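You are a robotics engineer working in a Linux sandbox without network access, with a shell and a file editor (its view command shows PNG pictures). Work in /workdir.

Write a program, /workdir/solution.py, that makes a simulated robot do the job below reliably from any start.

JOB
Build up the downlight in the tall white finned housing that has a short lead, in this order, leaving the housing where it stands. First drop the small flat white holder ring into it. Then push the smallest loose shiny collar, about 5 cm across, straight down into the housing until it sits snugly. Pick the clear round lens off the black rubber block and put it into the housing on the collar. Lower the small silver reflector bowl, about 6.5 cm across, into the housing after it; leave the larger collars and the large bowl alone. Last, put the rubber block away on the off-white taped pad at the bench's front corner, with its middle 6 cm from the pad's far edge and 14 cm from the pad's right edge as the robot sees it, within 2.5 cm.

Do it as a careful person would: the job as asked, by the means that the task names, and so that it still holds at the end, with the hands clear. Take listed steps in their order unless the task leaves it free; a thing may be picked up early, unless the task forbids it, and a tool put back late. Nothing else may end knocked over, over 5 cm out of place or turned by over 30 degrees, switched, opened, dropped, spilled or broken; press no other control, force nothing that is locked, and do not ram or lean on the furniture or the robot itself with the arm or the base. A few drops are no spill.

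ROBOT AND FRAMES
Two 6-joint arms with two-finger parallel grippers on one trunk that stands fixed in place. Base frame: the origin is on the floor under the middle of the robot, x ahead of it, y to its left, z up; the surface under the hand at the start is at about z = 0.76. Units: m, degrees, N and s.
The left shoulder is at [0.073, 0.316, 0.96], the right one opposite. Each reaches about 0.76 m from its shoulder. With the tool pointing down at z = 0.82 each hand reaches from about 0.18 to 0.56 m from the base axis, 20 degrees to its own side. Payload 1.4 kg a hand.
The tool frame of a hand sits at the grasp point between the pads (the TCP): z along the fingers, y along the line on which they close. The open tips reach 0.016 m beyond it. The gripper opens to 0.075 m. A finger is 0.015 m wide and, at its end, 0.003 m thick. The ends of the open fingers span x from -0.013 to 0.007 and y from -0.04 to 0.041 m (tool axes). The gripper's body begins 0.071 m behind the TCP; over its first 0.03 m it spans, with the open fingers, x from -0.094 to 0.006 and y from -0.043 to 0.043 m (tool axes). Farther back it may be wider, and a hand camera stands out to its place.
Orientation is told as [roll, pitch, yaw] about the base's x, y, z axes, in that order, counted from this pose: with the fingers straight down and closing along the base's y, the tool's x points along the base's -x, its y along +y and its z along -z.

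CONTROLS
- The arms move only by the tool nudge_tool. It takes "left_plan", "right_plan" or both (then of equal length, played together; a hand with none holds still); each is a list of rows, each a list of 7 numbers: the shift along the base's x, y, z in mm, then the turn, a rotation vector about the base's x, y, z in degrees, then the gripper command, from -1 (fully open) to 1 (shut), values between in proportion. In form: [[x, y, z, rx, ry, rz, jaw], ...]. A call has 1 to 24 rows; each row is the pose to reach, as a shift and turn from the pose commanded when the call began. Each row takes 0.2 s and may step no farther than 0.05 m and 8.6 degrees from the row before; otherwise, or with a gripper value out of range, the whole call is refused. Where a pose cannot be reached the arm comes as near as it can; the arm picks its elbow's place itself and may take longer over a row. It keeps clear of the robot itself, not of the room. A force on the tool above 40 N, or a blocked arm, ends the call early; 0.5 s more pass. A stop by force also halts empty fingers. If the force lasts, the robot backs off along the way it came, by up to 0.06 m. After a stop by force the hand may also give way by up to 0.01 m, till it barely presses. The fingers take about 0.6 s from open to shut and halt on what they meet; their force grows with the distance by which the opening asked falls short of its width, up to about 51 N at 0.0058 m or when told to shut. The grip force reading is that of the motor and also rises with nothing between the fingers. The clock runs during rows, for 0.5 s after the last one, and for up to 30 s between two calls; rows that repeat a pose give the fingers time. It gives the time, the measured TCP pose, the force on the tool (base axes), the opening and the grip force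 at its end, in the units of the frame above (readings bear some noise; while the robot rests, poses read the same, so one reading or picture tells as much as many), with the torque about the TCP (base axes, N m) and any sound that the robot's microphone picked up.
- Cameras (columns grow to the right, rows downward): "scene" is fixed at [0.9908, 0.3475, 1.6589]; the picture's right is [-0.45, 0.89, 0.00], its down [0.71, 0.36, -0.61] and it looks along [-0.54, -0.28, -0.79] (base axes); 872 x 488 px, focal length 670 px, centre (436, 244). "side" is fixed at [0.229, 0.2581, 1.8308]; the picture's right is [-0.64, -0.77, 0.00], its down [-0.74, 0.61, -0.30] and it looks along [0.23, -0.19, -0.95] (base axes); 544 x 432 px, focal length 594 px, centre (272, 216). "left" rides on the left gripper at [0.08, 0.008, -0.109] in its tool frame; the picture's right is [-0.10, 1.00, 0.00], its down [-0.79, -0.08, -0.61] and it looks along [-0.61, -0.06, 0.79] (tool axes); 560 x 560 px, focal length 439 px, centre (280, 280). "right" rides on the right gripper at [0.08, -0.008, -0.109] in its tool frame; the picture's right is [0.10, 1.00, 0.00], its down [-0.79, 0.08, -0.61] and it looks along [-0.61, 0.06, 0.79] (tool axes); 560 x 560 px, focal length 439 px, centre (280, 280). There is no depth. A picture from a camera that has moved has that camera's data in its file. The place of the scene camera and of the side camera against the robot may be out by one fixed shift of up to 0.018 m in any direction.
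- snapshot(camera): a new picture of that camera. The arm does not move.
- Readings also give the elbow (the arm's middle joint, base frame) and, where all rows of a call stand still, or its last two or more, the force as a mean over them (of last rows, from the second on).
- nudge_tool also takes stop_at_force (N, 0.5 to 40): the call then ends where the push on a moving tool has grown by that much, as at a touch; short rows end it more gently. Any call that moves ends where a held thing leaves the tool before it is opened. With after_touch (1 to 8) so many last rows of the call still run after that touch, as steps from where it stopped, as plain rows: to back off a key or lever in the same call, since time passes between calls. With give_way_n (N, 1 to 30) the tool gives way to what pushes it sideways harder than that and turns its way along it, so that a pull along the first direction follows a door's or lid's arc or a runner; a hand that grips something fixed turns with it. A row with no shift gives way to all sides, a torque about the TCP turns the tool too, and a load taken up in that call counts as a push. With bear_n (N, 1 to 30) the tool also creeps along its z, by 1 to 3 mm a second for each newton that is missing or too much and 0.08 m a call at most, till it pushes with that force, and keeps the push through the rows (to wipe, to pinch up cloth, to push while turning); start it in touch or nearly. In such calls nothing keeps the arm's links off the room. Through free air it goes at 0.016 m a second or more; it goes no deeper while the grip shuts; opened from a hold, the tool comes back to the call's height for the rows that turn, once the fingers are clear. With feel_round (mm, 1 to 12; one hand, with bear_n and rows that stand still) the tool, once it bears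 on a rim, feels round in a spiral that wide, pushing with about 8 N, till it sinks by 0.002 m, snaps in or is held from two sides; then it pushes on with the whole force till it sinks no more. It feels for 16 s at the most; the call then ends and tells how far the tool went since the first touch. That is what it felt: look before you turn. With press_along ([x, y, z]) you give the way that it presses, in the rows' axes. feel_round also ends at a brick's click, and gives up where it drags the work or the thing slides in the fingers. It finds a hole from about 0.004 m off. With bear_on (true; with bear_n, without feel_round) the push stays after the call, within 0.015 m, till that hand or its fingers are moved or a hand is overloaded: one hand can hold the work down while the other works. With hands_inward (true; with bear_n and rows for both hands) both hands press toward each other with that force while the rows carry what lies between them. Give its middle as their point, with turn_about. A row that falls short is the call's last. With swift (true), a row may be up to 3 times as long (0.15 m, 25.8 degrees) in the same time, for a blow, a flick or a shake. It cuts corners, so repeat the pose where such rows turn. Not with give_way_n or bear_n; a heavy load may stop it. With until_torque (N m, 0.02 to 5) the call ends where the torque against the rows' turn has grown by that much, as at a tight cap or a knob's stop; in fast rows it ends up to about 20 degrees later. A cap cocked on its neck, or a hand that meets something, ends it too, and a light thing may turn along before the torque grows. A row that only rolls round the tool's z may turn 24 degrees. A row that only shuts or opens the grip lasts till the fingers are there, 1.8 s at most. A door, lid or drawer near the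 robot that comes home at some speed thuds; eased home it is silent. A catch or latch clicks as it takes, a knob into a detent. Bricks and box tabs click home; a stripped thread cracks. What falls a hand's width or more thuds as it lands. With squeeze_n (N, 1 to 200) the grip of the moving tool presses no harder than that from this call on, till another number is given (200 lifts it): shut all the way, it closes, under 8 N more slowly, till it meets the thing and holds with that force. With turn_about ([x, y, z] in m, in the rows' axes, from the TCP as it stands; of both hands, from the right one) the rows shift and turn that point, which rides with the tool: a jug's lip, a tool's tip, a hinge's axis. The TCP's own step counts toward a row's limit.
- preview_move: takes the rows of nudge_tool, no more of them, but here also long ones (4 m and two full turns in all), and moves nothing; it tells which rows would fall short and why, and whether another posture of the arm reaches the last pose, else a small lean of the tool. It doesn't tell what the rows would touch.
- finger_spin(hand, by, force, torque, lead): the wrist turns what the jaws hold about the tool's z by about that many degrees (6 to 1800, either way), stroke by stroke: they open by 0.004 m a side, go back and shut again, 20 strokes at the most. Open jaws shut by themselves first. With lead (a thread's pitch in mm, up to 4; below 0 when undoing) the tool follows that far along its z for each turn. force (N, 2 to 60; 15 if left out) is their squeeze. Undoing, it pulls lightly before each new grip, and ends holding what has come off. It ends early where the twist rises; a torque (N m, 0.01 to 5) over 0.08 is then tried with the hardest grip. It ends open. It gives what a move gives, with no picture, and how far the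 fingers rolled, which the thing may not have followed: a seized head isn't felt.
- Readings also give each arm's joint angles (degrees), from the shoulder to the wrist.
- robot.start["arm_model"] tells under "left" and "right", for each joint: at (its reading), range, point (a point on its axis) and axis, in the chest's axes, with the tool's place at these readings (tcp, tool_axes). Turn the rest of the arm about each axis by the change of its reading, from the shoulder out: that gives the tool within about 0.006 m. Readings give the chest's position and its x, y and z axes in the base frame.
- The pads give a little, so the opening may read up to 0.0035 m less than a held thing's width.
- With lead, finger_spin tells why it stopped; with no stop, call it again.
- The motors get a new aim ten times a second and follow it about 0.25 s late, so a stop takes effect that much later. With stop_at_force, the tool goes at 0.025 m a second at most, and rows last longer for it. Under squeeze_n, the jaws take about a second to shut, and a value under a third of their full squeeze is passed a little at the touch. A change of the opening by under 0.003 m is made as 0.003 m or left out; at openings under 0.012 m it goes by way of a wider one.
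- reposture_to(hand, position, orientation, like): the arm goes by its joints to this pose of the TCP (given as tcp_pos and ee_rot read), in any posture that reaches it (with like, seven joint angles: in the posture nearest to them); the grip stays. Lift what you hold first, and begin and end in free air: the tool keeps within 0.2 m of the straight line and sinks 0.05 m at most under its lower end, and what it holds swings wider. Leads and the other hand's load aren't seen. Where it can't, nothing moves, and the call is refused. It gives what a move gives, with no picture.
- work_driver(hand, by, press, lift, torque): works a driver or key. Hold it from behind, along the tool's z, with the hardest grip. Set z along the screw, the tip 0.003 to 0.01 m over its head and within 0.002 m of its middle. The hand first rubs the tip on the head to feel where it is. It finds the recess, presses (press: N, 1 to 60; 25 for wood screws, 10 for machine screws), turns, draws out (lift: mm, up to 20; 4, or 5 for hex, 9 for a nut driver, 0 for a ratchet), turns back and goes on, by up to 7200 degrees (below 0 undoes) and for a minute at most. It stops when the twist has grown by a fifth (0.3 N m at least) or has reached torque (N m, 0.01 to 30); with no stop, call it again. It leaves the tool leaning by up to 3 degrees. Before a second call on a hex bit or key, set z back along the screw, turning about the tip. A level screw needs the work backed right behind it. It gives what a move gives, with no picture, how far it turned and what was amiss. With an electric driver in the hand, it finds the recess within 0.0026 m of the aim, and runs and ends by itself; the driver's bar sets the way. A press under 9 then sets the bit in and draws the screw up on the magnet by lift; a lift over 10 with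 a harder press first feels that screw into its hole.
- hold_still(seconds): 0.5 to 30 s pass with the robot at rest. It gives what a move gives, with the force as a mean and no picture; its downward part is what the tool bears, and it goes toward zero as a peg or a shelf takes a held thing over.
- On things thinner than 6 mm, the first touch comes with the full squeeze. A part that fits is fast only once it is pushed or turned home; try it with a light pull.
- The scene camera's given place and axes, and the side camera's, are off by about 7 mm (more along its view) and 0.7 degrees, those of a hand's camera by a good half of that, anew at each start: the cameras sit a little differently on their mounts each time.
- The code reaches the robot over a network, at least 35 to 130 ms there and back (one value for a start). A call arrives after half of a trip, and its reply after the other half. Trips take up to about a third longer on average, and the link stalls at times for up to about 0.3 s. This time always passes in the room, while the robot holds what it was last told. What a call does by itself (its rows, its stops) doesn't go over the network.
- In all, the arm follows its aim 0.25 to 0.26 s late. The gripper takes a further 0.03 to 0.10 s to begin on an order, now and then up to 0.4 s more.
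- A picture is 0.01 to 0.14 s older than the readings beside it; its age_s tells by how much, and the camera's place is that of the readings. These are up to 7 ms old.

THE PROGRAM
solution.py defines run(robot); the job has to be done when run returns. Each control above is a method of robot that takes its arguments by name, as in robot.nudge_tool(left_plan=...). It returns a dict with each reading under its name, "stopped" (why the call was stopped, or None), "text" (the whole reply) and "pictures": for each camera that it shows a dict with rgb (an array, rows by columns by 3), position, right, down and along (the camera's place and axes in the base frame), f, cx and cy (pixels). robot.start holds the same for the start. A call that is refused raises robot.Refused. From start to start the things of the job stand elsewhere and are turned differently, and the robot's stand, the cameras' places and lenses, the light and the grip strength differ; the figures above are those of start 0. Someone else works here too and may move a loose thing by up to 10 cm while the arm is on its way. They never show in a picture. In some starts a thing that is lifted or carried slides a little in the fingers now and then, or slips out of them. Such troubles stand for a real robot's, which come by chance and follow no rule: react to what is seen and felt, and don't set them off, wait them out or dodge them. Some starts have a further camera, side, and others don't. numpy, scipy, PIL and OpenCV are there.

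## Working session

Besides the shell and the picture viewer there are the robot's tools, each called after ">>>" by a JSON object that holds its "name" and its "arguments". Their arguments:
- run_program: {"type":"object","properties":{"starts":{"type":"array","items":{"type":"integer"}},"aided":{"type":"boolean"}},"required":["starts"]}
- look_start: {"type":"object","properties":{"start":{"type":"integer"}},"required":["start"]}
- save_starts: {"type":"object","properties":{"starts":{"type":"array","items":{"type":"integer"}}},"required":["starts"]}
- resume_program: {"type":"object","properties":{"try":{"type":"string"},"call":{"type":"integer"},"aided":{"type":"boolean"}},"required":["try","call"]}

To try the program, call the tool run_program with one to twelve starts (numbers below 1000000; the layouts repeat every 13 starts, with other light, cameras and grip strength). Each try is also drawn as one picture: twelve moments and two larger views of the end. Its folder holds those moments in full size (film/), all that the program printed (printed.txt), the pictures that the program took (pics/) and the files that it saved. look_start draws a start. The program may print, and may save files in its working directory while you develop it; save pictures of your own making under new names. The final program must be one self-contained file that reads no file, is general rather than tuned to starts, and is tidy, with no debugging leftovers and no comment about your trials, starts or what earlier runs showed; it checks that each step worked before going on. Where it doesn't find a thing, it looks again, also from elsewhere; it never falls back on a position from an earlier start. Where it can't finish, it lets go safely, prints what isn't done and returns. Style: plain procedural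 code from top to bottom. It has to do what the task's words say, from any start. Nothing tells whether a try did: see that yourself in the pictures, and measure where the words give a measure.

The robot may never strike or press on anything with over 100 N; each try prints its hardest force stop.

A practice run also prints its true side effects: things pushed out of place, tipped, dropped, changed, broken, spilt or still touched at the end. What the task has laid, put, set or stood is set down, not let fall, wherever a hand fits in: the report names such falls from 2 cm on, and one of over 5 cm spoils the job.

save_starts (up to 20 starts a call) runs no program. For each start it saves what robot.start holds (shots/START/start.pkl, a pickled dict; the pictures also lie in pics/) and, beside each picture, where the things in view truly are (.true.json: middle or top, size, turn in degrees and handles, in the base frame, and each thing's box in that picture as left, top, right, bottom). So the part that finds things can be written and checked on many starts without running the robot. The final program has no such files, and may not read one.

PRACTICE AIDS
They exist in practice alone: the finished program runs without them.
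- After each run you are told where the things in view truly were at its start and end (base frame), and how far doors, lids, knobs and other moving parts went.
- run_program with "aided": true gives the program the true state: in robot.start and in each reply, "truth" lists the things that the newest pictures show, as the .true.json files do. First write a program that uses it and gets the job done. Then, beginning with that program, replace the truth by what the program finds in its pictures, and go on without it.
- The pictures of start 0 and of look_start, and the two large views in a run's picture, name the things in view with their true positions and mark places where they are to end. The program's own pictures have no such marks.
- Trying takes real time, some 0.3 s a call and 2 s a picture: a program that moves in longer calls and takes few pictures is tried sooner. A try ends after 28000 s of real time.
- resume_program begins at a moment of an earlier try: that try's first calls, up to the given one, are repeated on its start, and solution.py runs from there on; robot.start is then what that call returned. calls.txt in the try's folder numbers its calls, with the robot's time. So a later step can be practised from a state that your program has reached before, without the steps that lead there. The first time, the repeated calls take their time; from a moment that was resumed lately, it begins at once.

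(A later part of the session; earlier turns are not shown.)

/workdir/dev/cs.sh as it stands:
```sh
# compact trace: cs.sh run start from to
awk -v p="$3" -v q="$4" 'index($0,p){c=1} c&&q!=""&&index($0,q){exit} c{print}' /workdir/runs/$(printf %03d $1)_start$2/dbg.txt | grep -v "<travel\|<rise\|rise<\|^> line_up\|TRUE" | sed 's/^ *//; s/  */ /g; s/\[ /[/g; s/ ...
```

>>> {"name": "run_program", "arguments": {"starts": [228,230,232,233,235,236,237,238,241,243], "aided": true}}

```text
start 228: the program ran to its end; ended at 167 s after 194 calls; force stops 0; side effects: none; picture: runs/100_start228/film.png
truly, at the start (base frame, m): holder ring middle [0.6, 0.202, 0.762], turned -92.0 degrees; downlight housing middle [0.597, 0.033, 0.794], turned 115.0 degrees; reflector collar middle [0.41, -0.01, 0.774], turned -90.0 degrees; first housing mouth top [0.597, 0.033, 0.775], turned 123.0 degrees; lens middle [0.39, 0.09, 0.785], turned -90.0 degrees; reflector middle [0.43, 0.19, 0.776], turned -90.0 degrees; rubber block middle [0.39, 0.09, 0.772], turned -90.0 degrees; taped work pad top [0.384, -0.232, 0.762], turned -90.0 degrees; right torque collar middle [0.375, -0.355, 0.971], turned to 60.0 degrees (shut 0.0, open 200.0); electric screwdriver middle [0.376, -0.355, 1.085], turned -60.0 degrees; right driver bit middle [0.374, -0.355, 0.917], turned to -0.0 degrees (shut 0.0, open 360.0); right start lever middle [0.388, -0.376, 1.057], turned to -0.0 degrees (shut 0.0, open 4.0); tissue paper middle [0.314, -0.265, 0.762], its own corners [[0.274, -0.246, 0.762], [0.295, -0.305, 0.762], [0.353, -0.283, 0.762], [0.332, -0.225, 0.762]], 100% lying open; tissue paper middle [0.36, 0.306, 0.762], its own corners [[0.351, 0.303, 0.764], [0.356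, 0.297, 0.76], [0.369, 0.308, 0.76], [0.363, 0.315, 0.76]], 100% lying open; small downlight housing middle [0.541, -0.219, 0.783], turned -90.0 degrees; large reflector collar middle [0.418, 0.652, 0.78], turned -22.0 degrees
truly, at the end (base frame, m): holder ring middle [0.601, 0.028, 0.778], turned -88.0 degrees; downlight housing middle [0.597, 0.033, 0.794], turned 115.0 degrees; reflector collar middle [0.602, 0.031, 0.79], turned -115.0 degrees; first housing mouth top [0.597, 0.033, 0.775], turned 123.0 degrees; lens middle [0.39, 0.09, 0.785], turned -90.0 degrees; reflector middle [0.43, 0.19, 0.776], turned -90.0 degrees; rubber block middle [0.39, 0.09, 0.772], turned -90.0 degrees; taped work pad top [0.384, -0.232, 0.762], turned -90.0 degrees; downlight lead middle [0.643, 0.052, 0.764]; lead connector middle [0.682, 0.051, 0.763], turned 85.0 degrees; electric screwdriver middle [0.376, -0.355, 1.085], turned -60.0 degrees; screw bag middle [0.672, -0.111, 0.784]; right start lever middle [0.388, -0.376, 1.057], turned to -0.0 degrees (shut 0.0, open 4.0); right torque collar middle [0.375, -0.355, 0.971], turned to 60.0 degrees (shut 0.0, open 200.0); right driver bit middle [0.374, -0.355, 0.917], turned to -0.0 degrees (shut 0.0, open 360.0); small downlight housing middle [0.541, -0.219, 0.783], turned -90.0 degrees
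truly, parts that move: right torque collar turns from 0 (shut) to 200 (open) degrees: 60 at the start, 60 to 60 on the way, 60 at the end; right driver bit turns from 0 (shut) to 360 (open) degrees: -0 at the start, -0 to -0 on the way, -0 at the end; right start lever turns from 0 (shut) to 4 (open) degrees: -0 at the start, -0 to -0 on the way, -0 at the end; first housing right screw turns from 1800 (shut) to 0 (open) degrees: -0 at the start, -0 to -0 on the way, -0 at the end
collar: the collar sits badly in the fingers
done
calls 194 pics 59 real 203 s cpu 15

start 230: the program ran to its end; ended at 136 s after 168 calls; force stops 0; side effects: none; picture: runs/100_start230/film.png
truly, at the start (base frame, m): holder ring middle [0.62, 0.364, 0.762], turned 21.0 degrees; downlight housing middle [0.62, 0.203, 0.794], turned -34.0 degrees; reflector collar middle [0.41, 0.09, 0.774], turned -90.0 degrees; first housing mouth top [0.62, 0.203, 0.775], turned -26.0 degrees; lens middle [0.39, 0.19, 0.785], turned -90.0 degrees; reflector middle [0.43, 0.29, 0.776], turned -90.0 degrees; rubber block middle [0.39, 0.19, 0.772], turned -90.0 degrees; taped work pad top [0.384, -0.132, 0.762], turned -90.0 degrees; right driver bit middle [0.375, -0.255, 0.917], turned to -0.0 degrees (shut 0.0, open 360.0); right torque collar middle [0.375, -0.255, 0.971], turned to 60.0 degrees (shut 0.0, open 200.0); tape roll middle [0.499, -0.318, 0.786], turned -90.0 degrees; LED test bulb middle [0.417, -0.451, 0.69], turned 0.0 degrees; right start lever middle [0.388, -0.276, 1.057], turned to -0.0 degrees (shut 0.0, open 4.0); rail light plug middle [0.554, -0.461, 0.701], turned 180.0 degrees; electric screwdriver middle [0.376, -0.255, 1.085], turned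 -60.0 degrees; tissue paper middle [0.314, -0.165, 0.762], its own corners [[0.274, -0.146, 0.762], [0.295, -0.205, 0.762], [0.353, -0.183, 0.762], [0.332, -0.125, 0.762]], 100% lying open
truly, at the end (base frame, m): holder ring middle [0.625, 0.2, 0.778], turned -12.0 degrees; downlight housing middle [0.62, 0.203, 0.794], turned -34.0 degrees; reflector collar middle [0.62, 0.203, 0.792], turned -112.0 degrees; first housing mouth top [0.62, 0.203, 0.775], turned -26.0 degrees; lens middle [0.39, 0.19, 0.785], turned -90.0 degrees; reflector middle [0.43, 0.29, 0.776], turned -90.0 degrees; rubber block middle [0.39, 0.19, 0.772], turned -90.0 degrees; taped work pad top [0.384, -0.132, 0.762], turned -90.0 degrees; right driver bit middle [0.375, -0.255, 0.917], turned to -0.0 degrees (shut 0.0, open 360.0); right torque collar middle [0.375, -0.255, 0.971], turned to 60.0 degrees (shut 0.0, open 200.0); tape roll middle [0.499, -0.318, 0.786], turned -90.0 degrees; downlight lead middle [0.59, 0.163, 0.764]; LED test bulb middle [0.417, -0.451, 0.69], turned 0.0 degrees; lead connector middle [0.557, 0.143, 0.763], turned -64.0 degrees; right start lever middle [0.388, -0.276, 1.057], turned to -0.0 degrees (shut 0.0, open 4.0); rail light plug middle [0.554, -0.461, 0.701], turned 180.0 degrees
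truly, parts that move: right driver bit turns from 0 (shut) to 360 (open) degrees: -0 at the start, -0 to -0 on the way, -0 at the end; right torque collar turns from 0 (shut) to 200 (open) degrees: 60 at the start, 60 to 60 on the way, 60 at the end; right start lever turns from 0 (shut) to 4 (open) degrees: -0 at the start, -0 to -0 on the way, -0 at the end; test lamp switch turns from -11 (shut) to 11 (open) degrees: -11 at the start, -11 to -11 on the way, -11 at the end
ring: the ring is not to be seen under the hand
done
calls 168 pics 57 real 180 s cpu 20

start 232: the program ran to its end; ended at 111 s after 142 calls; force stops 0; side effects: none; picture: runs/100_start232/film.png
truly, at the start (base frame, m): holder ring middle [0.493, 0.3, 0.762], turned -178.0 degrees; downlight housing middle [0.543, 0.145, 0.794], turned 35.0 degrees; reflector collar middle [0.36, 0.04, 0.774], turned -90.0 degrees; first housing mouth top [0.543, 0.145, 0.775], turned 43.0 degrees; lens middle [0.34, 0.14, 0.785], turned -90.0 degrees; reflector middle [0.38, 0.24, 0.776], turned -90.0 degrees; rubber block middle [0.34, 0.14, 0.772], turned -90.0 degrees; taped work pad top [0.334, -0.182, 0.762], turned -90.0 degrees; tissue paper middle [0.31, 0.356, 0.762], its own corners [[0.301, 0.353, 0.764], [0.306, 0.347, 0.76], [0.319, 0.358, 0.76], [0.313, 0.365, 0.76]], 100% lying open; right torque collar middle [0.325, -0.305, 0.971], turned to 60.0 degrees (shut 0.0, open 200.0); electric screwdriver middle [0.326, -0.305, 1.085], turned -60.0 degrees; right driver bit middle [0.324, -0.305, 0.917], turned to -0.0 degrees (shut 0.0, open 360.0); right start lever middle [0.338, -0.326, 1.057], turned to -0.0 degrees (shut 0.0, open 4.0); tissue paper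 middle [0.264, -0.215, 0.762], its own corners [[0.224, -0.196, 0.762], [0.245, -0.255, 0.762], [0.303, -0.233, 0.762], [0.282, -0.175, 0.762]], 100% lying open; small downlight housing middle [0.491, -0.169, 0.783], turned -90.0 degrees; screw middle [0.525, -0.072, 0.763], turned -80.0 degrees
truly, at the end (base frame, m): holder ring middle [0.539, 0.143, 0.778], turned 162.0 degrees; downlight housing middle [0.543, 0.145, 0.794], turned 35.0 degrees; reflector collar middle [0.539, 0.146, 0.79], turned -106.0 degrees; first housing mouth top [0.543, 0.145, 0.775], turned 43.0 degrees; lens middle [0.34, 0.14, 0.785], turned -90.0 degrees; reflector middle [0.38, 0.24, 0.776], turned -90.0 degrees; rubber block middle [0.34, 0.14, 0.772], turned -90.0 degrees; taped work pad top [0.334, -0.182, 0.762], turned -90.0 degrees; downlight lead middle [0.569, 0.103, 0.764]; lead connector middle [0.575, 0.064, 0.763], turned 5.0 degrees; electric screwdriver middle [0.326, -0.305, 1.085], turned -60.0 degrees; right start lever middle [0.338, -0.326, 1.057], turned to -0.0 degrees (shut 0.0, open 4.0); right torque collar middle [0.325, -0.305, 0.971], turned to 60.0 degrees (shut 0.0, open 200.0); screw bag middle [0.622, -0.061, 0.784]; right driver bit middle [0.324, -0.305, 0.917], turned to -0.0 degrees (shut 0.0, open 360.0); tissue paper middle [0.264, -0.215, 0.762], its own corners [[0.224, -0.196, 0.762], [0.245, -0.255, 0.762], [0.303, -0.233, 0.762], [0.282, -0.175, 0.762]], 100% lying open
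truly, parts that move: right torque collar turns from 0 (shut) to 200 (open) degrees: 60 at the start, 60 to 60 on the way, 60 at the end; right driver bit turns from 0 (shut) to 360 (open) degrees: -0 at the start, -0 to -0 on the way, -0 at the end; right start lever turns from 0 (shut) to 4 (open) degrees: -0 at the start, -0 to -0 on the way, -0 at the end
done
calls 142 pics 46 real 146 s cpu 11

start 233: the program ran to its end; ended at 114 s after 146 calls; force stops 0; side effects: none; picture: runs/100_start233/film.png
truly, at the start (base frame, m): holder ring middle [0.437, 0.376, 0.762], turned 149.0 degrees; downlight housing middle [0.575, 0.148, 0.794], turned 71.0 degrees; reflector collar middle [0.41, 0.09, 0.774], turned -90.0 degrees; first housing mouth top [0.575, 0.148, 0.775], turned 79.0 degrees; lens middle [0.39, 0.19, 0.785], turned -90.0 degrees; reflector middle [0.43, 0.29, 0.776], turned -90.0 degrees; rubber block middle [0.39, 0.19, 0.772], turned -90.0 degrees; taped work pad top [0.384, -0.132, 0.762], turned -90.0 degrees; right driver bit middle [0.375, -0.255, 0.917], turned to -0.0 degrees (shut 0.0, open 360.0); right torque collar middle [0.375, -0.255, 0.971], turned to 60.0 degrees (shut 0.0, open 200.0); tape roll middle [0.499, -0.318, 0.786], turned -90.0 degrees; LED test bulb middle [0.417, -0.451, 0.69], turned 0.0 degrees; right start lever middle [0.388, -0.276, 1.057], turned to -0.0 degrees (shut 0.0, open 4.0); rail light plug middle [0.554, -0.461, 0.701], turned 180.0 degrees; electric screwdriver middle [0.376, -0.255, 1.085], turned -60.0 degrees; tissue paper middle [0.314, -0.165, 0.762], its own corners [[0.274, -0.146, 0.762], [0.295, -0.205, 0.762], [0.353, -0.183, 0.762], [0.332, -0.125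, 0.762]], 100% lying open
truly, at the end (base frame, m): holder ring middle [0.572, 0.146, 0.778], turned 54.0 degrees; downlight housing middle [0.575, 0.148, 0.794], turned 71.0 degrees; reflector collar middle [0.572, 0.149, 0.79], turned -100.0 degrees; first housing mouth top [0.575, 0.148, 0.775], turned 79.0 degrees; reflector middle [0.43, 0.29, 0.776], turned -90.0 degrees; rubber block middle [0.39, 0.19, 0.772], turned -90.0 degrees; taped work pad top [0.384, -0.132, 0.762], turned -90.0 degrees; right driver bit middle [0.375, -0.255, 0.917], turned to -0.0 degrees (shut 0.0, open 360.0); downlight lead middle [0.621, 0.129, 0.764]; right torque collar middle [0.375, -0.255, 0.971], turned to 60.0 degrees (shut 0.0, open 200.0); tape roll middle [0.499, -0.318, 0.786], turned -90.0 degrees; lead connector middle [0.649, 0.102, 0.763], turned 41.0 degrees; LED test bulb middle [0.417, -0.451, 0.69], turned 0.0 degrees; right start lever middle [0.388, -0.276, 1.057], turned to -0.0 degrees (shut 0.0, open 4.0); screw bag middle [0.672, -0.011, 0.784]; rail light plug middle [0.554, -0.461, 0.701], turned 180.0 degrees
truly, parts that move: right driver bit turns from 0 (shut) to 360 (open) degrees: -0 at the start, -0 to -0 on the way, -0 at the end; right torque collar turns from 0 (shut) to 200 (open) degrees: 60 at the start, 60 to 60 on the way, 60 at the end; right start lever turns from 0 (shut) to 4 (open) degrees: -0 at the start, -0 to -0 on the way, -0 at the end; test lamp switch turns from -11 (shut) to 11 (open) degrees: -11 at the start, -11 to -11 on the way, -11 at the end
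done
calls 146 pics 50 real 151 s cpu 12

start 235: the program ran to its end; ended at 109 s after 135 calls; force stops 0; side effects: none; picture: runs/100_start235/film.png
truly, at the start (base frame, m): holder ring middle [0.569, 0.35, 0.762], turned 107.0 degrees; downlight housing middle [0.547, 0.088, 0.794], turned -76.0 degrees; reflector collar middle [0.36, 0.04, 0.774], turned -90.0 degrees; first housing mouth top [0.547, 0.088, 0.775], turned -68.0 degrees; lens middle [0.34, 0.14, 0.785], turned -90.0 degrees; reflector middle [0.38, 0.24, 0.776], turned -90.0 degrees; rubber block middle [0.34, 0.14, 0.772], turned -90.0 degrees; taped work pad top [0.334, -0.182, 0.762], turned -90.0 degrees; right torque collar middle [0.325, -0.305, 0.971], turned to 60.0 degrees (shut 0.0, open 200.0); electric screwdriver middle [0.326, -0.305, 1.085], turned -60.0 degrees; right driver bit middle [0.324, -0.305, 0.917], turned to -0.0 degrees (shut 0.0, open 360.0); right start lever middle [0.338, -0.326, 1.057], turned to -0.0 degrees (shut 0.0, open 4.0); tissue paper middle [0.264, -0.215, 0.762], its own corners [[0.224, -0.196, 0.762], [0.245, -0.255, 0.762], [0.303, -0.233, 0.762], [0.282, -0.175, 0.762]], 100% lying open; tissue paper middle [0.31, 0.356, 0.762], its own corners [[0.301, 0.353, 0.764], [0.306, 0.347, 0.76], [0.319, 0.358, 0.76], [0.313, 0.365, 0.76]], 100% lying open; small downlight housing middle [0.491, -0.169, 0.783], turned -90.0 degrees; large reflector collar middle [0.368, 0.702, 0.78], turned -22.0 degrees
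truly, at the end (base frame, m): holder ring middle [0.547, 0.084, 0.778], turned 72.0 degrees; downlight housing middle [0.547, 0.088, 0.794], turned -76.0 degrees; reflector collar middle [0.549, 0.086, 0.79], turned -111.0 degrees; first housing mouth top [0.547, 0.088, 0.775], turned -68.0 degrees; lens middle [0.34, 0.14, 0.785], turned -90.0 degrees; reflector middle [0.38, 0.24, 0.776], turned -90.0 degrees; rubber block middle [0.34, 0.14, 0.772], turned -90.0 degrees; taped work pad top [0.334, -0.182, 0.762], turned -90.0 degrees; downlight lead middle [0.498, 0.078, 0.764]; electric screwdriver middle [0.326, -0.305, 1.085], turned -60.0 degrees; lead connector middle [0.46, 0.086, 0.763], turned -106.0 degrees; right start lever middle [0.338, -0.326, 1.057], turned to -0.0 degrees (shut 0.0, open 4.0); screw bag middle [0.622, -0.061, 0.784]; right torque collar middle [0.325, -0.305, 0.971], turned to 60.0 degrees (shut 0.0, open 200.0); right driver bit middle [0.324, -0.305, 0.917], turned to -0.0 degrees (shut 0.0, open 360.0); small downlight housing middle [0.491, -0.169, 0.783], turned -90.0 degrees
truly, parts that move: right torque collar turns from 0 (shut) to 200 (open) degrees: 60 at the start, 60 to 60 on the way, 60 at the end; right driver bit turns from 0 (shut) to 360 (open) degrees: -0 at the start, -0 to -0 on the way, -0 at the end; right start lever turns from 0 (shut) to 4 (open) degrees: -0 at the start, -0 to -0 on the way, -0 at the end
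done
calls 135 pics 43 real 141 s cpu 11

start 236: the program ran to its end; ended at 107 s after 125 calls; force stops 0; side effects: none; picture: runs/100_start236/film.png
truly, at the start (base frame, m): holder ring middle [0.56, 0.179, 0.762], turned 91.0 degrees; downlight housing middle [0.489, 0.065, 0.794], turned -85.0 degrees; reflector collar middle [0.36, 0.04, 0.774], turned -90.0 degrees; first housing mouth top [0.489, 0.065, 0.775], turned -77.0 degrees; lens middle [0.34, 0.14, 0.785], turned -90.0 degrees; reflector middle [0.38, 0.24, 0.776], turned -90.0 degrees; rubber block middle [0.34, 0.14, 0.772], turned -90.0 degrees; taped work pad top [0.334, -0.182, 0.762], turned -90.0 degrees; right torque collar middle [0.325, -0.305, 0.971], turned to 60.0 degrees (shut 0.0, open 200.0); electric screwdriver middle [0.326, -0.305, 1.085], turned -60.0 degrees; right driver bit middle [0.324, -0.305, 0.917], turned to -0.0 degrees (shut 0.0, open 360.0); right start lever middle [0.338, -0.326, 1.057], turned to -0.0 degrees (shut 0.0, open 4.0); tissue paper middle [0.31, 0.356, 0.762], its own corners [[0.301, 0.353, 0.764], [0.306, 0.347, 0.76], [0.319, 0.358, 0.76], [0.313, 0.365, 0.76]], 100% lying open; tissue paper middle [0.264, -0.215, 0.762], its own corners [[0.224, -0.196, 0.762], [0.245, -0.255, 0.762], [0.303, -0.233, 0.762], [0.282, -0.175, 0.762]], 100% lying open; lead connector middle [0.403, 0.077, 0.763], turned -115.0 degrees; downlight lead middle [0.439, 0.063, 0.764]
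truly, at the end (base frame, m): holder ring middle [0.485, 0.064, 0.778], turned 95.0 degrees; downlight housing middle [0.489, 0.065, 0.794], turned -85.0 degrees; reflector collar middle [0.487, 0.065, 0.79], turned -116.0 degrees; first housing mouth top [0.489, 0.065, 0.775], turned -77.0 degrees; lens middle [0.34, 0.14, 0.785], turned -90.0 degrees; reflector middle [0.38, 0.24, 0.776], turned -90.0 degrees; rubber block middle [0.34, 0.14, 0.772], turned -90.0 degrees; taped work pad top [0.334, -0.182, 0.762], turned -90.0 degrees; downlight lead middle [0.439, 0.063, 0.764]; electric screwdriver middle [0.326, -0.305, 1.085], turned -60.0 degrees; screw bag middle [0.622, -0.061, 0.784]; lead connector middle [0.403, 0.077, 0.763], turned -115.0 degrees; right start lever middle [0.338, -0.326, 1.057], turned to -0.0 degrees (shut 0.0, open 4.0); right torque collar middle [0.325, -0.305, 0.971], turned to 60.0 degrees (shut 0.0, open 200.0); right driver bit middle [0.324, -0.305, 0.917], turned to -0.0 degrees (shut 0.0, open 360.0); small downlight housing middle [0.491, -0.169, 0.783], turned -90.0 degrees
truly, parts that move: right torque collar turns from 0 (shut) to 200 (open) degrees: 60 at the start, 60 to 60 on the way, 60 at the end; right driver bit turns from 0 (shut) to 360 (open) degrees: -0 at the start, -0 to -0 on the way, -0 at the end; right start lever turns from 0 (shut) to 4 (open) degrees: -0 at the start, -0 to -0 on the way, -0 at the end
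done
calls 125 pics 43 real 138 s cpu 11

start 237: the program ran to its end; ended at 111 s after 133 calls; force stops 0; side effects: none; picture: runs/100_start237/film.png
truly, at the start (base frame, m): holder ring middle [0.587, 0.343, 0.762], turned 147.0 degrees; downlight housing middle [0.467, 0.103, 0.794], turned -89.0 degrees; reflector collar middle [0.36, 0.04, 0.774], turned -90.0 degrees; first housing mouth top [0.467, 0.103, 0.775], turned -81.0 degrees; reflector middle [0.38, 0.24, 0.776], turned -90.0 degrees; rubber block middle [0.34, 0.14, 0.772], turned -90.0 degrees; taped work pad top [0.334, -0.182, 0.762], turned -90.0 degrees; right driver bit middle [0.325, -0.305, 0.917], turned to -0.0 degrees (shut 0.0, open 360.0); tape roll middle [0.449, -0.368, 0.786], turned -90.0 degrees; right torque collar middle [0.325, -0.305, 0.971], turned to 60.0 degrees (shut 0.0, open 200.0); right start lever middle [0.338, -0.326, 1.057], turned to -0.0 degrees (shut 0.0, open 4.0); LED test bulb middle [0.367, -0.501, 0.69], turned 0.0 degrees; electric screwdriver middle [0.326, -0.305, 1.085], turned -60.0 degrees; rail light plug middle [0.504, -0.511, 0.701], turned 180.0 degrees; tissue paper middle [0.264, -0.215, 0.762], its own corners [[0.224, -0.196, 0.762], [0.245, -0.255, 0.762], [0.303, -0.233, 0.762], [0.282, -0.175, 0.762]], 100% lying open; test lamp switch middle [0.56, -0.519, 0.703], turned to -11.0 degrees (shut -11.0, open 11.0)
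truly, at the end (base frame, m): holder ring middle [0.467, 0.1, 0.778], turned 112.0 degrees; downlight housing middle [0.467, 0.103, 0.794], turned -89.0 degrees; reflector collar middle [0.469, 0.102, 0.79], turned -117.0 degrees; first housing mouth top [0.467, 0.103, 0.775], turned -81.0 degrees; reflector middle [0.38, 0.24, 0.776], turned -90.0 degrees; rubber block middle [0.34, 0.14, 0.772], turned -90.0 degrees; taped work pad top [0.334, -0.182, 0.762], turned -90.0 degrees; right driver bit middle [0.325, -0.305, 0.917], turned to -0.0 degrees (shut 0.0, open 360.0); tape roll middle [0.449, -0.368, 0.786], turned -90.0 degrees; right torque collar middle [0.325, -0.305, 0.971], turned to 60.0 degrees (shut 0.0, open 200.0); downlight lead middle [0.417, 0.104, 0.764]; right start lever middle [0.338, -0.326, 1.057], turned to -0.0 degrees (shut 0.0, open 4.0); lead connector middle [0.382, 0.12, 0.763], turned -119.0 degrees; LED test bulb middle [0.367, -0.501, 0.69], turned 0.0 degrees; screw bag middle [0.622, -0.061, 0.784]; electric screwdriver middle [0.326, -0.305, 1.085], turned -60.0 degrees
truly, parts that move: right driver bit turns from 0 (shut) to 360 (open) degrees: -0 at the start, -0 to -0 on the way, -0 at the end; right torque collar turns from 0 (shut) to 200 (open) degrees: 60 at the start, 60 to 60 on the way, 60 at the end; right start lever turns from 0 (shut) to 4 (open) degrees: -0 at the start, -0 to -0 on the way, -0 at the end; test lamp switch turns from -11 (shut) to 11 (open) degrees: -11 at the start, -11 to -11 on the way, -11 at the end
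done
calls 133 pics 45 real 148 s cpu 11

start 238: the program ran to its end; ended at 139 s after 170 calls; force stops 0; side effects: none; picture: runs/100_start238/film.png
truly, at the start (base frame, m): holder ring middle [0.552, 0.354, 0.762], turned -3.0 degrees; downlight housing middle [0.626, 0.158, 0.794], turned -125.0 degrees; reflector collar middle [0.41, 0.04, 0.774], turned -90.0 degrees; first housing mouth top [0.626, 0.158, 0.775], turned -117.0 degrees; lens middle [0.39, 0.14, 0.785], turned -90.0 degrees; reflector middle [0.43, 0.24, 0.776], turned -90.0 degrees; rubber block middle [0.39, 0.14, 0.772], turned -90.0 degrees; taped work pad top [0.384, -0.182, 0.762], turned -90.0 degrees; right torque collar middle [0.375, -0.305, 0.971], turned to 60.0 degrees (shut 0.0, open 200.0); electric screwdriver middle [0.376, -0.305, 1.085], turned -60.0 degrees; right driver bit middle [0.374, -0.305, 0.917], turned to -0.0 degrees (shut 0.0, open 360.0); tissue paper middle [0.314, -0.215, 0.762], its own corners [[0.274, -0.196, 0.762], [0.295, -0.255, 0.762], [0.353, -0.233, 0.762], [0.332, -0.175, 0.762]], 100% lying open; right start lever middle [0.388, -0.326, 1.057], turned to -0.0 degrees (shut 0.0, open 4.0); tissue paper middle [0.36, 0.356, 0.762], its own corners [[0.351, 0.353, 0.764], [0.356, 0.347, 0.76], [0.369, 0.358, 0.76], [0.363, 0.365, 0.76]], 100% lying open; large reflector collar middle [0.418, 0.702, 0.78], turned -22.0 degrees; small downlight housing middle [0.541, -0.169, 0.783], turned -90.0 degrees
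truly, at the end (base frame, m): holder ring middle [0.629, 0.161, 0.778], turned -27.0 degrees; downlight housing middle [0.626, 0.158, 0.794], turned -125.0 degrees; reflector collar middle [0.628, 0.159, 0.79], turned -106.0 degrees; first housing mouth top [0.626, 0.158, 0.775], turned -117.0 degrees; lens middle [0.39, 0.14, 0.785], turned -90.0 degrees; reflector middle [0.43, 0.24, 0.776], turned -90.0 degrees; rubber block middle [0.39, 0.14, 0.772], turned -90.0 degrees; taped work pad top [0.384, -0.182, 0.762], turned -90.0 degrees; downlight lead middle [0.587, 0.189, 0.764]; lead connector middle [0.568, 0.223, 0.763], turned -155.0 degrees; electric screwdriver middle [0.376, -0.305, 1.085], turned -60.0 degrees; right start lever middle [0.388, -0.326, 1.057], turned to -0.0 degrees (shut 0.0, open 4.0); right torque collar middle [0.375, -0.305, 0.971], turned to 60.0 degrees (shut 0.0, open 200.0); screw bag middle [0.672, -0.061, 0.784]; right driver bit middle [0.374, -0.305, 0.917], turned to -0.0 degrees (shut 0.0, open 360.0); screw middle [0.934, 0.124, 0.762], turned -15.0 degrees
truly, parts that move: right torque collar turns from 0 (shut) to 200 (open) degrees: 60 at the start, 60 to 60 on the way, 60 at the end; right driver bit turns from 0 (shut) to 360 (open) degrees: -0 at the start, -0 to -0 on the way, -0 at the end; right start lever turns from 0 (shut) to 4 (open) degrees: -0 at the start, -0 to -0 on the way, -0 at the end
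ring: the ring is not to be seen under the hand
done
calls 170 pics 57 real 179 s cpu 15

start 241: the program ran to its end; ended at 150 s after 171 calls; force stops 0; side effects: none; picture: runs/100_start241/film.png
truly, at the start (base frame, m): holder ring middle [0.6, 0.202, 0.762], turned -92.0 degrees; downlight housing middle [0.597, 0.033, 0.794], turned 115.0 degrees; reflector collar middle [0.41, -0.01, 0.774], turned -90.0 degrees; first housing mouth top [0.597, 0.033, 0.775], turned 123.0 degrees; lens middle [0.39, 0.09, 0.785], turned -90.0 degrees; reflector middle [0.43, 0.19, 0.776], turned -90.0 degrees; rubber block middle [0.39, 0.09, 0.772], turned -90.0 degrees; taped work pad top [0.384, -0.232, 0.762], turned -90.0 degrees; right torque collar middle [0.375, -0.355, 0.971], turned to 60.0 degrees (shut 0.0, open 200.0); electric screwdriver middle [0.376, -0.355, 1.085], turned -60.0 degrees; right driver bit middle [0.374, -0.355, 0.917], turned to -0.0 degrees (shut 0.0, open 360.0); right start lever middle [0.388, -0.376, 1.057], turned to -0.0 degrees (shut 0.0, open 4.0); tissue paper middle [0.314, -0.265, 0.762], its own corners [[0.274, -0.246, 0.762], [0.295, -0.305, 0.762], [0.353, -0.283, 0.762], [0.332, -0.225, 0.762]], 100% lying open; tissue paper middle [0.36, 0.306, 0.762], its own corners [[0.351, 0.303, 0.764], [0.356, 0.297, 0.76], [0.369, 0.308, 0.76], [0.363, 0.315, 0.76]], 100% lying open; large reflector collar middle [0.418, 0.652, 0.78], turned -22.0 degrees; small downlight housing middle [0.541, -0.219, 0.783], turned -90.0 degrees
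truly, at the end (base frame, m): holder ring middle [0.593, 0.032, 0.778], turned -75.0 degrees; downlight housing middle [0.597, 0.033, 0.794], turned 115.0 degrees; reflector collar middle [0.595, 0.033, 0.79], turned -101.0 degrees; first housing mouth top [0.597, 0.033, 0.775], turned 123.0 degrees; lens middle [0.39, 0.09, 0.785], turned -90.0 degrees; reflector middle [0.43, 0.19, 0.776], turned -90.0 degrees; rubber block middle [0.39, 0.09, 0.772], turned -90.0 degrees; taped work pad top [0.384, -0.232, 0.762], turned -90.0 degrees; downlight lead middle [0.643, 0.052, 0.764]; lead connector middle [0.682, 0.051, 0.763], turned 85.0 degrees; screw bag middle [0.673, -0.112, 0.783]; electric screwdriver middle [0.376, -0.355, 1.085], turned -60.0 degrees; right torque collar middle [0.375, -0.355, 0.971], turned to 60.0 degrees (shut 0.0, open 200.0); right start lever middle [0.388, -0.376, 1.057], turned to -0.0 degrees (shut 0.0, open 4.0); right driver bit middle [0.374, -0.355, 0.917], turned to -0.0 degrees (shut 0.0, open 360.0); small downlight housing middle [0.541, -0.219, 0.783], turned -90.0 degrees
truly, parts that move: right torque collar turns from 0 (shut) to 200 (open) degrees: 60 at the start, 60 to 60 on the way, 60 at the end; right driver bit turns from 0 (shut) to 360 (open) degrees: -0 at the start, -0 to -0 on the way, -0 at the end; right start lever turns from 0 (shut) to 4 (open) degrees: -0 at the start, -0 to -0 on the way, -0 at the end; first housing right screw turns from 1800 (shut) to 0 (open) degrees: -0 at the start, -0 to -0 on the way, -0 at the end
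ring: the housing is not to be seen
done
calls 171 pics 54 real 190 s cpu 12

start 243: the program ran to its end; ended at 108 s after 128 calls; force stops 0; side effects: none; picture: runs/100_start243/film.png
truly, at the start (base frame, m): holder ring middle [0.62, 0.364, 0.762], turned 21.0 degrees; downlight housing middle [0.62, 0.203, 0.794], turned -34.0 degrees; reflector collar middle [0.41, 0.09, 0.774], turned -90.0 degrees; first housing mouth top [0.62, 0.203, 0.775], turned -26.0 degrees; reflector middle [0.43, 0.29, 0.776], turned -90.0 degrees; rubber block middle [0.39, 0.19, 0.772], turned -90.0 degrees; taped work pad top [0.384, -0.132, 0.762], turned -90.0 degrees; right driver bit middle [0.375, -0.255, 0.917], turned to -0.0 degrees (shut 0.0, open 360.0); right torque collar middle [0.375, -0.255, 0.971], turned to 60.0 degrees (shut 0.0, open 200.0); tape roll middle [0.499, -0.318, 0.786], turned -90.0 degrees; LED test bulb middle [0.417, -0.451, 0.69], turned 0.0 degrees; right start lever middle [0.388, -0.276, 1.057], turned to -0.0 degrees (shut 0.0, open 4.0); rail light plug middle [0.554, -0.461, 0.701], turned 180.0 degrees; electric screwdriver middle [0.376, -0.255, 1.085], turned -60.0 degrees; tissue paper middle [0.314, -0.165, 0.762], its own corners [[0.274, -0.146, 0.762], [0.295, -0.205, 0.762], [0.353, -0.183, 0.762], [0.332, -0.125, 0.762]], 100% lying open; test lamp switch middle [0.61, -0.469, 0.703], turned to -11.0 degrees (shut -11.0, open 11.0)
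truly, at the end (base frame, m): holder ring middle [0.617, 0.2, 0.778], turned -1.0 degrees; downlight housing middle [0.62, 0.203, 0.794], turned -34.0 degrees; reflector collar middle [0.617, 0.203, 0.79], turned -98.0 degrees; first housing mouth top [0.62, 0.203, 0.775], turned -26.0 degrees; reflector middle [0.43, 0.29, 0.776], turned -90.0 degrees; rubber block middle [0.39, 0.19, 0.772], turned -90.0 degrees; taped work pad top [0.384, -0.132, 0.762], turned -90.0 degrees; right driver bit middle [0.375, -0.255, 0.917], turned to -0.0 degrees (shut 0.0, open 360.0); right torque collar middle [0.375, -0.255, 0.971], turned to 60.0 degrees (shut 0.0, open 200.0); tape roll middle [0.499, -0.318, 0.786], turned -90.0 degrees; downlight lead middle [0.59, 0.163, 0.764]; LED test bulb middle [0.417, -0.451, 0.69], turned 0.0 degrees; lead connector middle [0.557, 0.143, 0.763], turned -64.0 degrees; right start lever middle [0.388, -0.276, 1.057], turned to -0.0 degrees (shut 0.0, open 4.0); rail light plug middle [0.554, -0.461, 0.701], turned 180.0 degrees; electric screwdriver middle [0.376, -0.255, 1.085], turned -60.0 degrees
truly, parts that move: right driver bit turns from 0 (shut) to 360 (open) degrees: -0 at the start, -0 to -0 on the way, -0 at the end; right torque collar turns from 0 (shut) to 200 (open) degrees: 60 at the start, 60 to 60 on the way, 60 at the end; right start lever turns from 0 (shut) to 4 (open) degrees: -0 at the start, -0 to -0 on the way, -0 at the end; test lamp switch turns from -11 (shut) to 11 (open) degrees: -11 at the start, -11 to -11 on the way, -11 at the end
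done
calls 128 pics 42 real 135 s cpu 11
```

```bash
cd /workdir; for d in runs/100_*; do echo $d $(awk '/> sink_loose \[0.0005/{c=1} /release collar/{c=0} c' $d/dbg.txt | grep -o "bot [0-9]*" | cut -c5- | tr '\n' ' '); grep -h " CC seen" $d/dbg.txt | sed 's/array//g';  done; python3 dev/t39.py '/workdir/runs/100_start*/dbg.txt' 2>/dev/null | tail -10
```

```text
runs/100_start228 791 791 782 782 783 784 781
 CC seen [ 4.2 -4.1] true (([ 3.6, -2.7, -4. ]), 0) -> (([ 5.4,  0.5, -4. ]), 0) housing moved [0. 0.] tilt 33
runs/100_start230 778 779 780 781 781
 CC seen [1.1 6. ] true (([ 0.9,  6.3, -2. ]), 4) -> (([ 0.,  0., -2.]), 4) housing moved [0. 0.] tilt 25
runs/100_start232 784 784 783 782 782 782
 CC seen [-4.7 -3.3] true (([-4.1, -3.5, -4. ]), 0) -> (([-4.1, -0.4, -4. ]), 0) housing moved [0. 0.] tilt 23
runs/100_start233 788 788 787 785 788 788 785
 CC seen [-4.6 -3.2] true (([-3.9, -4.3, -4. ]), 0) -> (([-3.2,  0.1, -4. ]), 0) housing moved [0. 0.] tilt 23
runs/100_start235 784 784 784 784
 CC seen [ 2.4 -3.8] true (([ 2. , -4.6, -4. ]), 0) -> (([ 2.6, -1. , -4. ]), 0) housing moved [0. 0.] tilt 23
runs/100_start236 786 786 785
 CC seen [-3.2 -4.3] true (([-2.9, -5.1, -4. ]), 0) -> (([-1.7, -1. , -4. ]), 0) housing moved [0. 0.] tilt 23
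runs/100_start237 785 785 785 786 786
 CC seen [ 1.3 -5.3] true (([ 0.5, -5.4, -4. ]), 0) -> (([ 2.2,  0. , -4. ]), 0) housing moved [0. 0.] tilt 23
runs/100_start238 779 779 781 779 782 782 782 782 783 782 781 782 781
 CC seen [3.3 5. ] true (([ 3.1,  3.9, -4. ]), 0) -> (([ 1.7,  1.5, -4. ]), 0) housing moved [0. 0.] tilt 29
runs/100_start241 793 793 791 791 789
 CC seen [-1.1  7.3] true (([-1.4,  7.2, -2. ]), 4) -> (([-0.9, -0.4, -2. ]), 4) housing moved [0. 0.] tilt 31
runs/100_start243 780 780 780 778 783 782 783
 CC seen [-2.2 -5.3] true (([-3.2, -4.6, -4. ]), 0) -> (([-3. , -0.5, -4. ]), 0) housing moved [0. 0.] tilt 25
lastmove mean    0.00 sd  0.00  corr fallu   nan fallv   nan landu   nan landv   nan
100_start230 [558.5   0.3  -0.3   0.4  -0.2   1.    0.    0.   -0.2   1.    2.  781.    4.    0. ]
100_start232 [500.1  -0.2  -1.    1.1   0.3  -0.9  -1.3   0.6  -0.9  -0.3   3.  782.    0.    0. ]
100_start233 [529.4   0.    0.9   0.1   0.    0.   -1.3   0.6  -1.3   0.6   1.  785.    0.    0. ]
100_start235 [526.    0.   -0.1  -0.1   0.    0.    1.3  -0.5   1.3  -0.5   2.  784.    0.    0. ]
100_start236 [485.9  -2.1   0.5  -0.8  -0.3  -1.4   0.9   0.5   0.5  -0.9   1.  785.    0.    0. ]
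100_start237 [447.9   0.2  -1.4   0.4  -0.4  -1.4   0.    0.   -0.4  -1.4   2.  786.    0.    0. ]
100_start238 [575.1   1.3  -0.2   4.2   0.3  -1.    0.7   1.2   1.    0.3   1.  781.    0.    0. ]
100_start241 [595.5  -0.1   0.   -0.2   0.4   1.4   3.1   0.5   3.5   1.9   3.  789.    4.    0. ]
100_start243 [558.5   0.8  -0.3   0.8   0.2  -1.    0.    0.    0.2  -1.    2.  783.    0.    0. ]
```

```bash
cd /workdir; for s in 230 243 241; do echo "== $s"; W=170 sh dev/cs.sh 100 $s "> put_in ['collar" "> look_inside" | tail -22; done; grep -h "sits badly" -B12 runs/100_start228/dbg.txt | cut -c1-150 | head -16;  grep -h "housing is not" -B12 runs/100_start241/dbg.txt | cut -c1-150 | head -16
```

```text
== 230
> put_in ['collar'] t=91.5 call=104
. 106 travel<line_up tip [459.3 113. 877.2] 33.5/0 col-H [-160 -85] bot 852 t1
. 107 travel<line_up tip [513.4 142.7 876.3] 33.5/0 col-H [-107 -57] bot 851 t1
. 108 travel<line_up tip [567.3 171.5 875.6] 33.5/0 col-H [-53 -29] bot 851 t1
[30] see_load collar [618.8 200.6 874.2] d [0. 0. 0.] tilt [1.1 0.1] q 0.53
[31] rim [621.4 201.7 833.9] d [1.8 1.4 0.6] tilt [1. -1.] q 0.85
. 112 trim<line_up tip [620.6 200.7 855.6] 33.5/0 col-H [-1 0] bot 830 t1
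[32] see_load collar [619.9 200.8 864.6] d [0. 0. 0.] tilt [0.5 1.4] q 0.44
[33] rim [620.3 201.3 832.1] d [-0.2 0.4 -1.8] tilt [0.1 0.2] q 0.94
> sink_loose [0.0005] t=97.9 call=113
. 114 move<sink_loose tip [622.2 200.2 804. ] 33.5/0 col-H [1 0] bot 778 t1
. 115 sink_loose<g tip [621.8 200. 804.2] 33.5/0 col-H [1 0] bot 779 t1
[34] rim [619.9 200.6 832.9] d [-0.5 -0.7 0.8] tilt [-0. -0.2] q 0.74
. 117 trim<sink_loose tip [622.1 205.2 806.4] 33.5/0 col-H [2 5] bot 780 t2
. 118 sink_loose<g tip [622.6 205.4 807.7] 33.5/0 col-H [2 5] bot 781 t2
[35] rim [619.9 200. 833.2] d [-0.1 -0.6 0.3] tilt [-0. 0.] q 0.77
. 120 trim<sink_loose tip [622.5 205.2 807.6] 33.5/0 col-H [2 5] bot 781 t2
[36] rim [619.8 199.9 833.1] d [-0.1 -0.1 -0.1] tilt [0. 0.] q 0.80
release collar top [621.8 205. 816.6] off [-0.7 -0.1 8.9]
. 122 gap>29.0 tip [622.7 204.9 808. ] 28.6/0 col-H [2 6] bot 776 t4
== 243
> put_in ['collar'] t=60.2 call=64
. 66 travel<line_up tip [461.6 114.3 877.6] 33.7/0 col-H [-158 -84] bot 852 t0
. 67 travel<line_up tip [515.4 144.4 876. ] 33.7/0 col-H [-105 -56] bot 851 t0
. 68 travel<line_up tip [567.8 172.3 875.6] 33.7/0 col-H [-53 -28] bot 850 t0
[18] see_load collar [619.2 200.4 870.6] d [0. 0. 0.] tilt [0.7 0.3] q 0.60
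[19] rim [620.6 201.4 832.7] d [0.5 0.7 -0.3] tilt [1.1 -0.3] q 0.90
> sink_loose [0.0005] t=66.0 call=71
. 72 move<sink_loose tip [618.9 199.4 807.1] 33.7/0 col-H [-3 -1] bot 780 t2
. 73 sink_loose<g tip [617.8 199.5 806.9] 33.7/0 col-H [-4 -1] bot 780 t2
[20] rim [618.6 201.3 832.3] d [-1.8 0.7 -0.3] tilt [-0.3 -1.2] q 0.76
. 75 trim<sink_loose tip [617.3 197.1 807.4] 33.7/0 col-H [-4 -2] bot 780 t2
. 76 sink_loose<g tip [615.3 197.8 804.8] 33.7/0 col-H [-6 -2] bot 778 t2
[21] rim [619. 201. 832.3] d [0.2 -0.2 -0. ] tilt [0. -0.] q 0.72
. 78 trim<sink_loose tip [618.3 197.5 810.5] 33.7/0 col-H [-3 -3] bot 783 t2
. 79 sink_loose<g tip [617.1 197.7 809.6] 33.7/0 col-H [-4 -2] bot 782 t2
[22] rim [620.4 200.5 832.5] d [1.4 -0.5 0.2] tilt [0.3 1. ] q 0.76
. 81 trim<sink_loose tip [617.7 196.7 809.9] 33.7/0 col-H [-4 -3] bot 783 t2
[23] rim [620. 200.5 832.6] d [-0.3 0. 0. ] tilt [-0.1 -0. ] q 0.75
release collar top [616.7 197.7 817.7] off [-1. 0.9 7.9]
. 83 gap>29.0 tip [618.4 196.3 810.7] 29.6/0 col-H [-4 -4] bot 776 t0
== 241
[33] rim [595.9 28.7 834.4] d [0.2 1. -1.2] tilt [0.1 0.2] q 0.96
. 111 trim<line_up tip [595.1 28.8 850.7] 33.1/0 col-H [-1 2] bot 824 t3
[34] see_load collar [593. 29.7 862. ] d [0. 0. 0.] tilt [1.1 0.3] q 0.75
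[35] rim [595.6 28. 833.9] d [-0.4 -0.7 -0.5] tilt [-0.1 -0. ] q 0.94
. 113 trim<line_up tip [596.7 25.1 854. ] 33.5/0 col-H [0 -1] bot 826 t2
[36] see_load collar [594.6 26.2 865.2] d [0. 0. 0.] tilt [0.2 -0.3] q 0.65
[37] rim [596.1 28.2 835.9] d [0.4 0.2 2. ] tilt [0. -0.2] q 0.94
. 115 trim<line_up tip [599.1 28.1 862.3] 33.5/0 col-H [2 1] bot 834 t2
[38] see_load collar [596.8 29.2 873.5] d [0. 0. 0.] tilt [0.7 -1.1] q 0.58
[39] rim [595.6 28.1 835.5] d [-0.4 -0.1 -0.4] tilt [0. 0.2] q 0.95
> sink_loose [0.0005] t=108.0 call=116
. 117 move<sink_loose tip [599.1 27.3 819.2] 33.5/0 col-H [3 0] bot 793 t2
. 118 sink_loose<g tip [598.7 27.6 819.4] 33.5/0 col-H [2 0] bot 793 t2
[40] rim [595.9 28.4 834.7] d [0.2 0.3 -0.8] tilt [-0.2 -0.1] q 0.85
. 120 trim<sink_loose tip [599.5 32.8 817.4] 33.5/0 col-H [2 4] bot 791 t2
. 121 sink_loose<g tip [598.4 32.6 818.3] 33.5/0 col-H [1 4] bot 791 t3
[41] rim [596.2 29.5 834.6] d [0.3 1.2 -0.2] tilt [0.1 0. ] q 0.79
. 123 trim<sink_loose tip [597.9 34.5 816.1] 33.5/0 col-H [1 6] bot 789 t3
[42] rim [596.4 29.9 834.7] d [0.2 0.4 0.1] tilt [-0. 0.] q 0.73
release collar top [595.6 35.2 827.4] off [-2.3 0.7 11.2]
. 125 gap>29.0 tip [597.8 34.6 815.9] 27.3/0 col-H [2 7] bot 775 t4
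. 126 gap>29.5 tip [597.8 34.7 815.8] 30.4/0 col-H [2 7] bot 775 t4
      . 72 move<rise tip [405.9 -17.4 876.4] F [-1.7  0.9 -2.9] gap 33.4/0  H [597  33 794] t0 col-H [-189  -42] bot 849 t1
      . 73 travel<line_up tip [470.9  -2.4 875.3] F [-8.3  6.8 -0.9] gap 33.4/0  H [597  33 794] t0 col-H [-125  -29] bot 849 t1
      . 74 travel<line_up tip [533.7  14.2 874.7] F [-11.4   7.   -2.5] gap 33.4/0  H [597  33 794] t0 col-H [-64 -14] bot 848 t1
      . 75 move<travel tip [596.4  28.2 871.3] F [-12.    5.4  -1.5] gap 33.4/0  H [597  33 794] t0 col-H [-2 -1] bot 844 t2
      . 76 move<travel tip [597.   27.5 867.8] F [ 6.5 -3.7  0.3] gap 33.4/0  H [597  33 794] t0 col-H [-1 -1] bot 840 t1
   [20] see_load collar [595.8  27.7 876.9] d [0. 0. 0.] tilt [1.3 0.1]  q 0.54 err [-0.2 -4.3  8.9]
   [21] confirm housing [598.2  28.9 834.6] d [1.7 1.  0.4] tilt [ 0.9 -1.5]  q 0.94 err [ 1.2 -4.1  7.6]
      . 78 trim<line_up tip [598.8  26.2 858.2] F [ 7.5 -3.6  3.3] gap 33.4/0  H [597  33 794] t0 col-H [ 2 -1] bot 831 t1
   [22] see_load collar [597.   27.2 864. ] d [-0.8  0.7 -3.3] tilt [0.8 1.3]  q 0.74 err [ 0.  -5.8  7. ]
   [23] confirm housing [596.1  27.8 833. ] d [-0.8 -0.3 -1.5] tilt [0.  0.1]  q 0.90 err [-0.9 -5.2  6. ]
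      . 80 trim<line_up tip [595.   29.9 857.4] F [-10.3   4.9  -2.8] gap 33.4/0  H [597  33 794] t0 col-H [-3  2] bot 830 t2
   [24] see_load collar [591.6  27.9 858.7] d [-1.7 -2.9 -4.5] tilt [1.9 2.3]  q 0.23 err [-3.4 -6.1 -0.3]
< raised line_up RuntimeError('the collar sits badly in the fingers')
< raised put_in RuntimeError('the collar sits badly in the fingers')
collar: the collar sits badly in the fingers
      . 47 move<travel tip [626.   36.4 925.3] F [-11.1   3.2  -4. ] gap 0.0/16  H [597  33 794] t0 rin-H [-2  7] bot 776 t0
   [13] look_inside housing [594.1  29.  835.3] d [-2.  -0.2  0.1] tilt [-0.6  0.1]  q 0.91 err [-2.9 -4.   8.3]
   [14] look_inside ring [592.6  36.2 785.6] d [-1.4  7.7 -0.7] tilt [ 0.4 -0.6]  q 0.96 err [-2.4 -3.8  6.6]
<  tip [626.   36.4 925.3] gap 0.0 F [-11.1   3.2  -4. ] [-1.4  7.7 -0. ]
> centre_ring [] t=40.3 call=48
      . 49 gap>0.0 tip [626.   36.4 925.4] F [-7.5  3.  -1.4] gap 0.0/16  H [597  33 794] t0 rin-H [-2  7] bot 776 t0
      . 50 move<travel tip [596.6  29.7 876.6] F [14.  -6.1  2.3] gap 0.0/16  H [597  33 794] t0 rin-H [-2  7] bot 776 t0
      . 51 move<travel tip [597.8  30.2 843.8] F [ 9.3 -5.4  0.7] gap 0.0/16  H [597  33 794] t0 rin-H [-2  7] bot 776 t0
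   [15] confirm housing [595.9  28.3 834.8] d [-0.2 -0.9 -0.3] tilt [-0.1 -0.1]  q 0.98 err [-1.1 -4.7  7.8]
      . 53 move<reach_in tip [598.3  29.2 791. ] F [ 7.7 -3.7  0.1] gap 0.0/16  H [597  33 794] t0 rin-H [-2  7] bot 776 t0
      . 54 trim<settle tip [599.   30.3 792.4] F [ 9.2 -5.6 -0.4] gap 0.0/16  H [597  33 794] t0 rin-H [-2  7] bot 776 t0
   [16] confirm housing [590.6  31.4 837. ] d [-5.2  3.   2.2] tilt [-1.5 -1.2]  q 0.48 err [-6.4 -1.6 10. ]
< raised centre_ring RuntimeError('the housing is not to be seen')
ring: the housing is not to be seen
```

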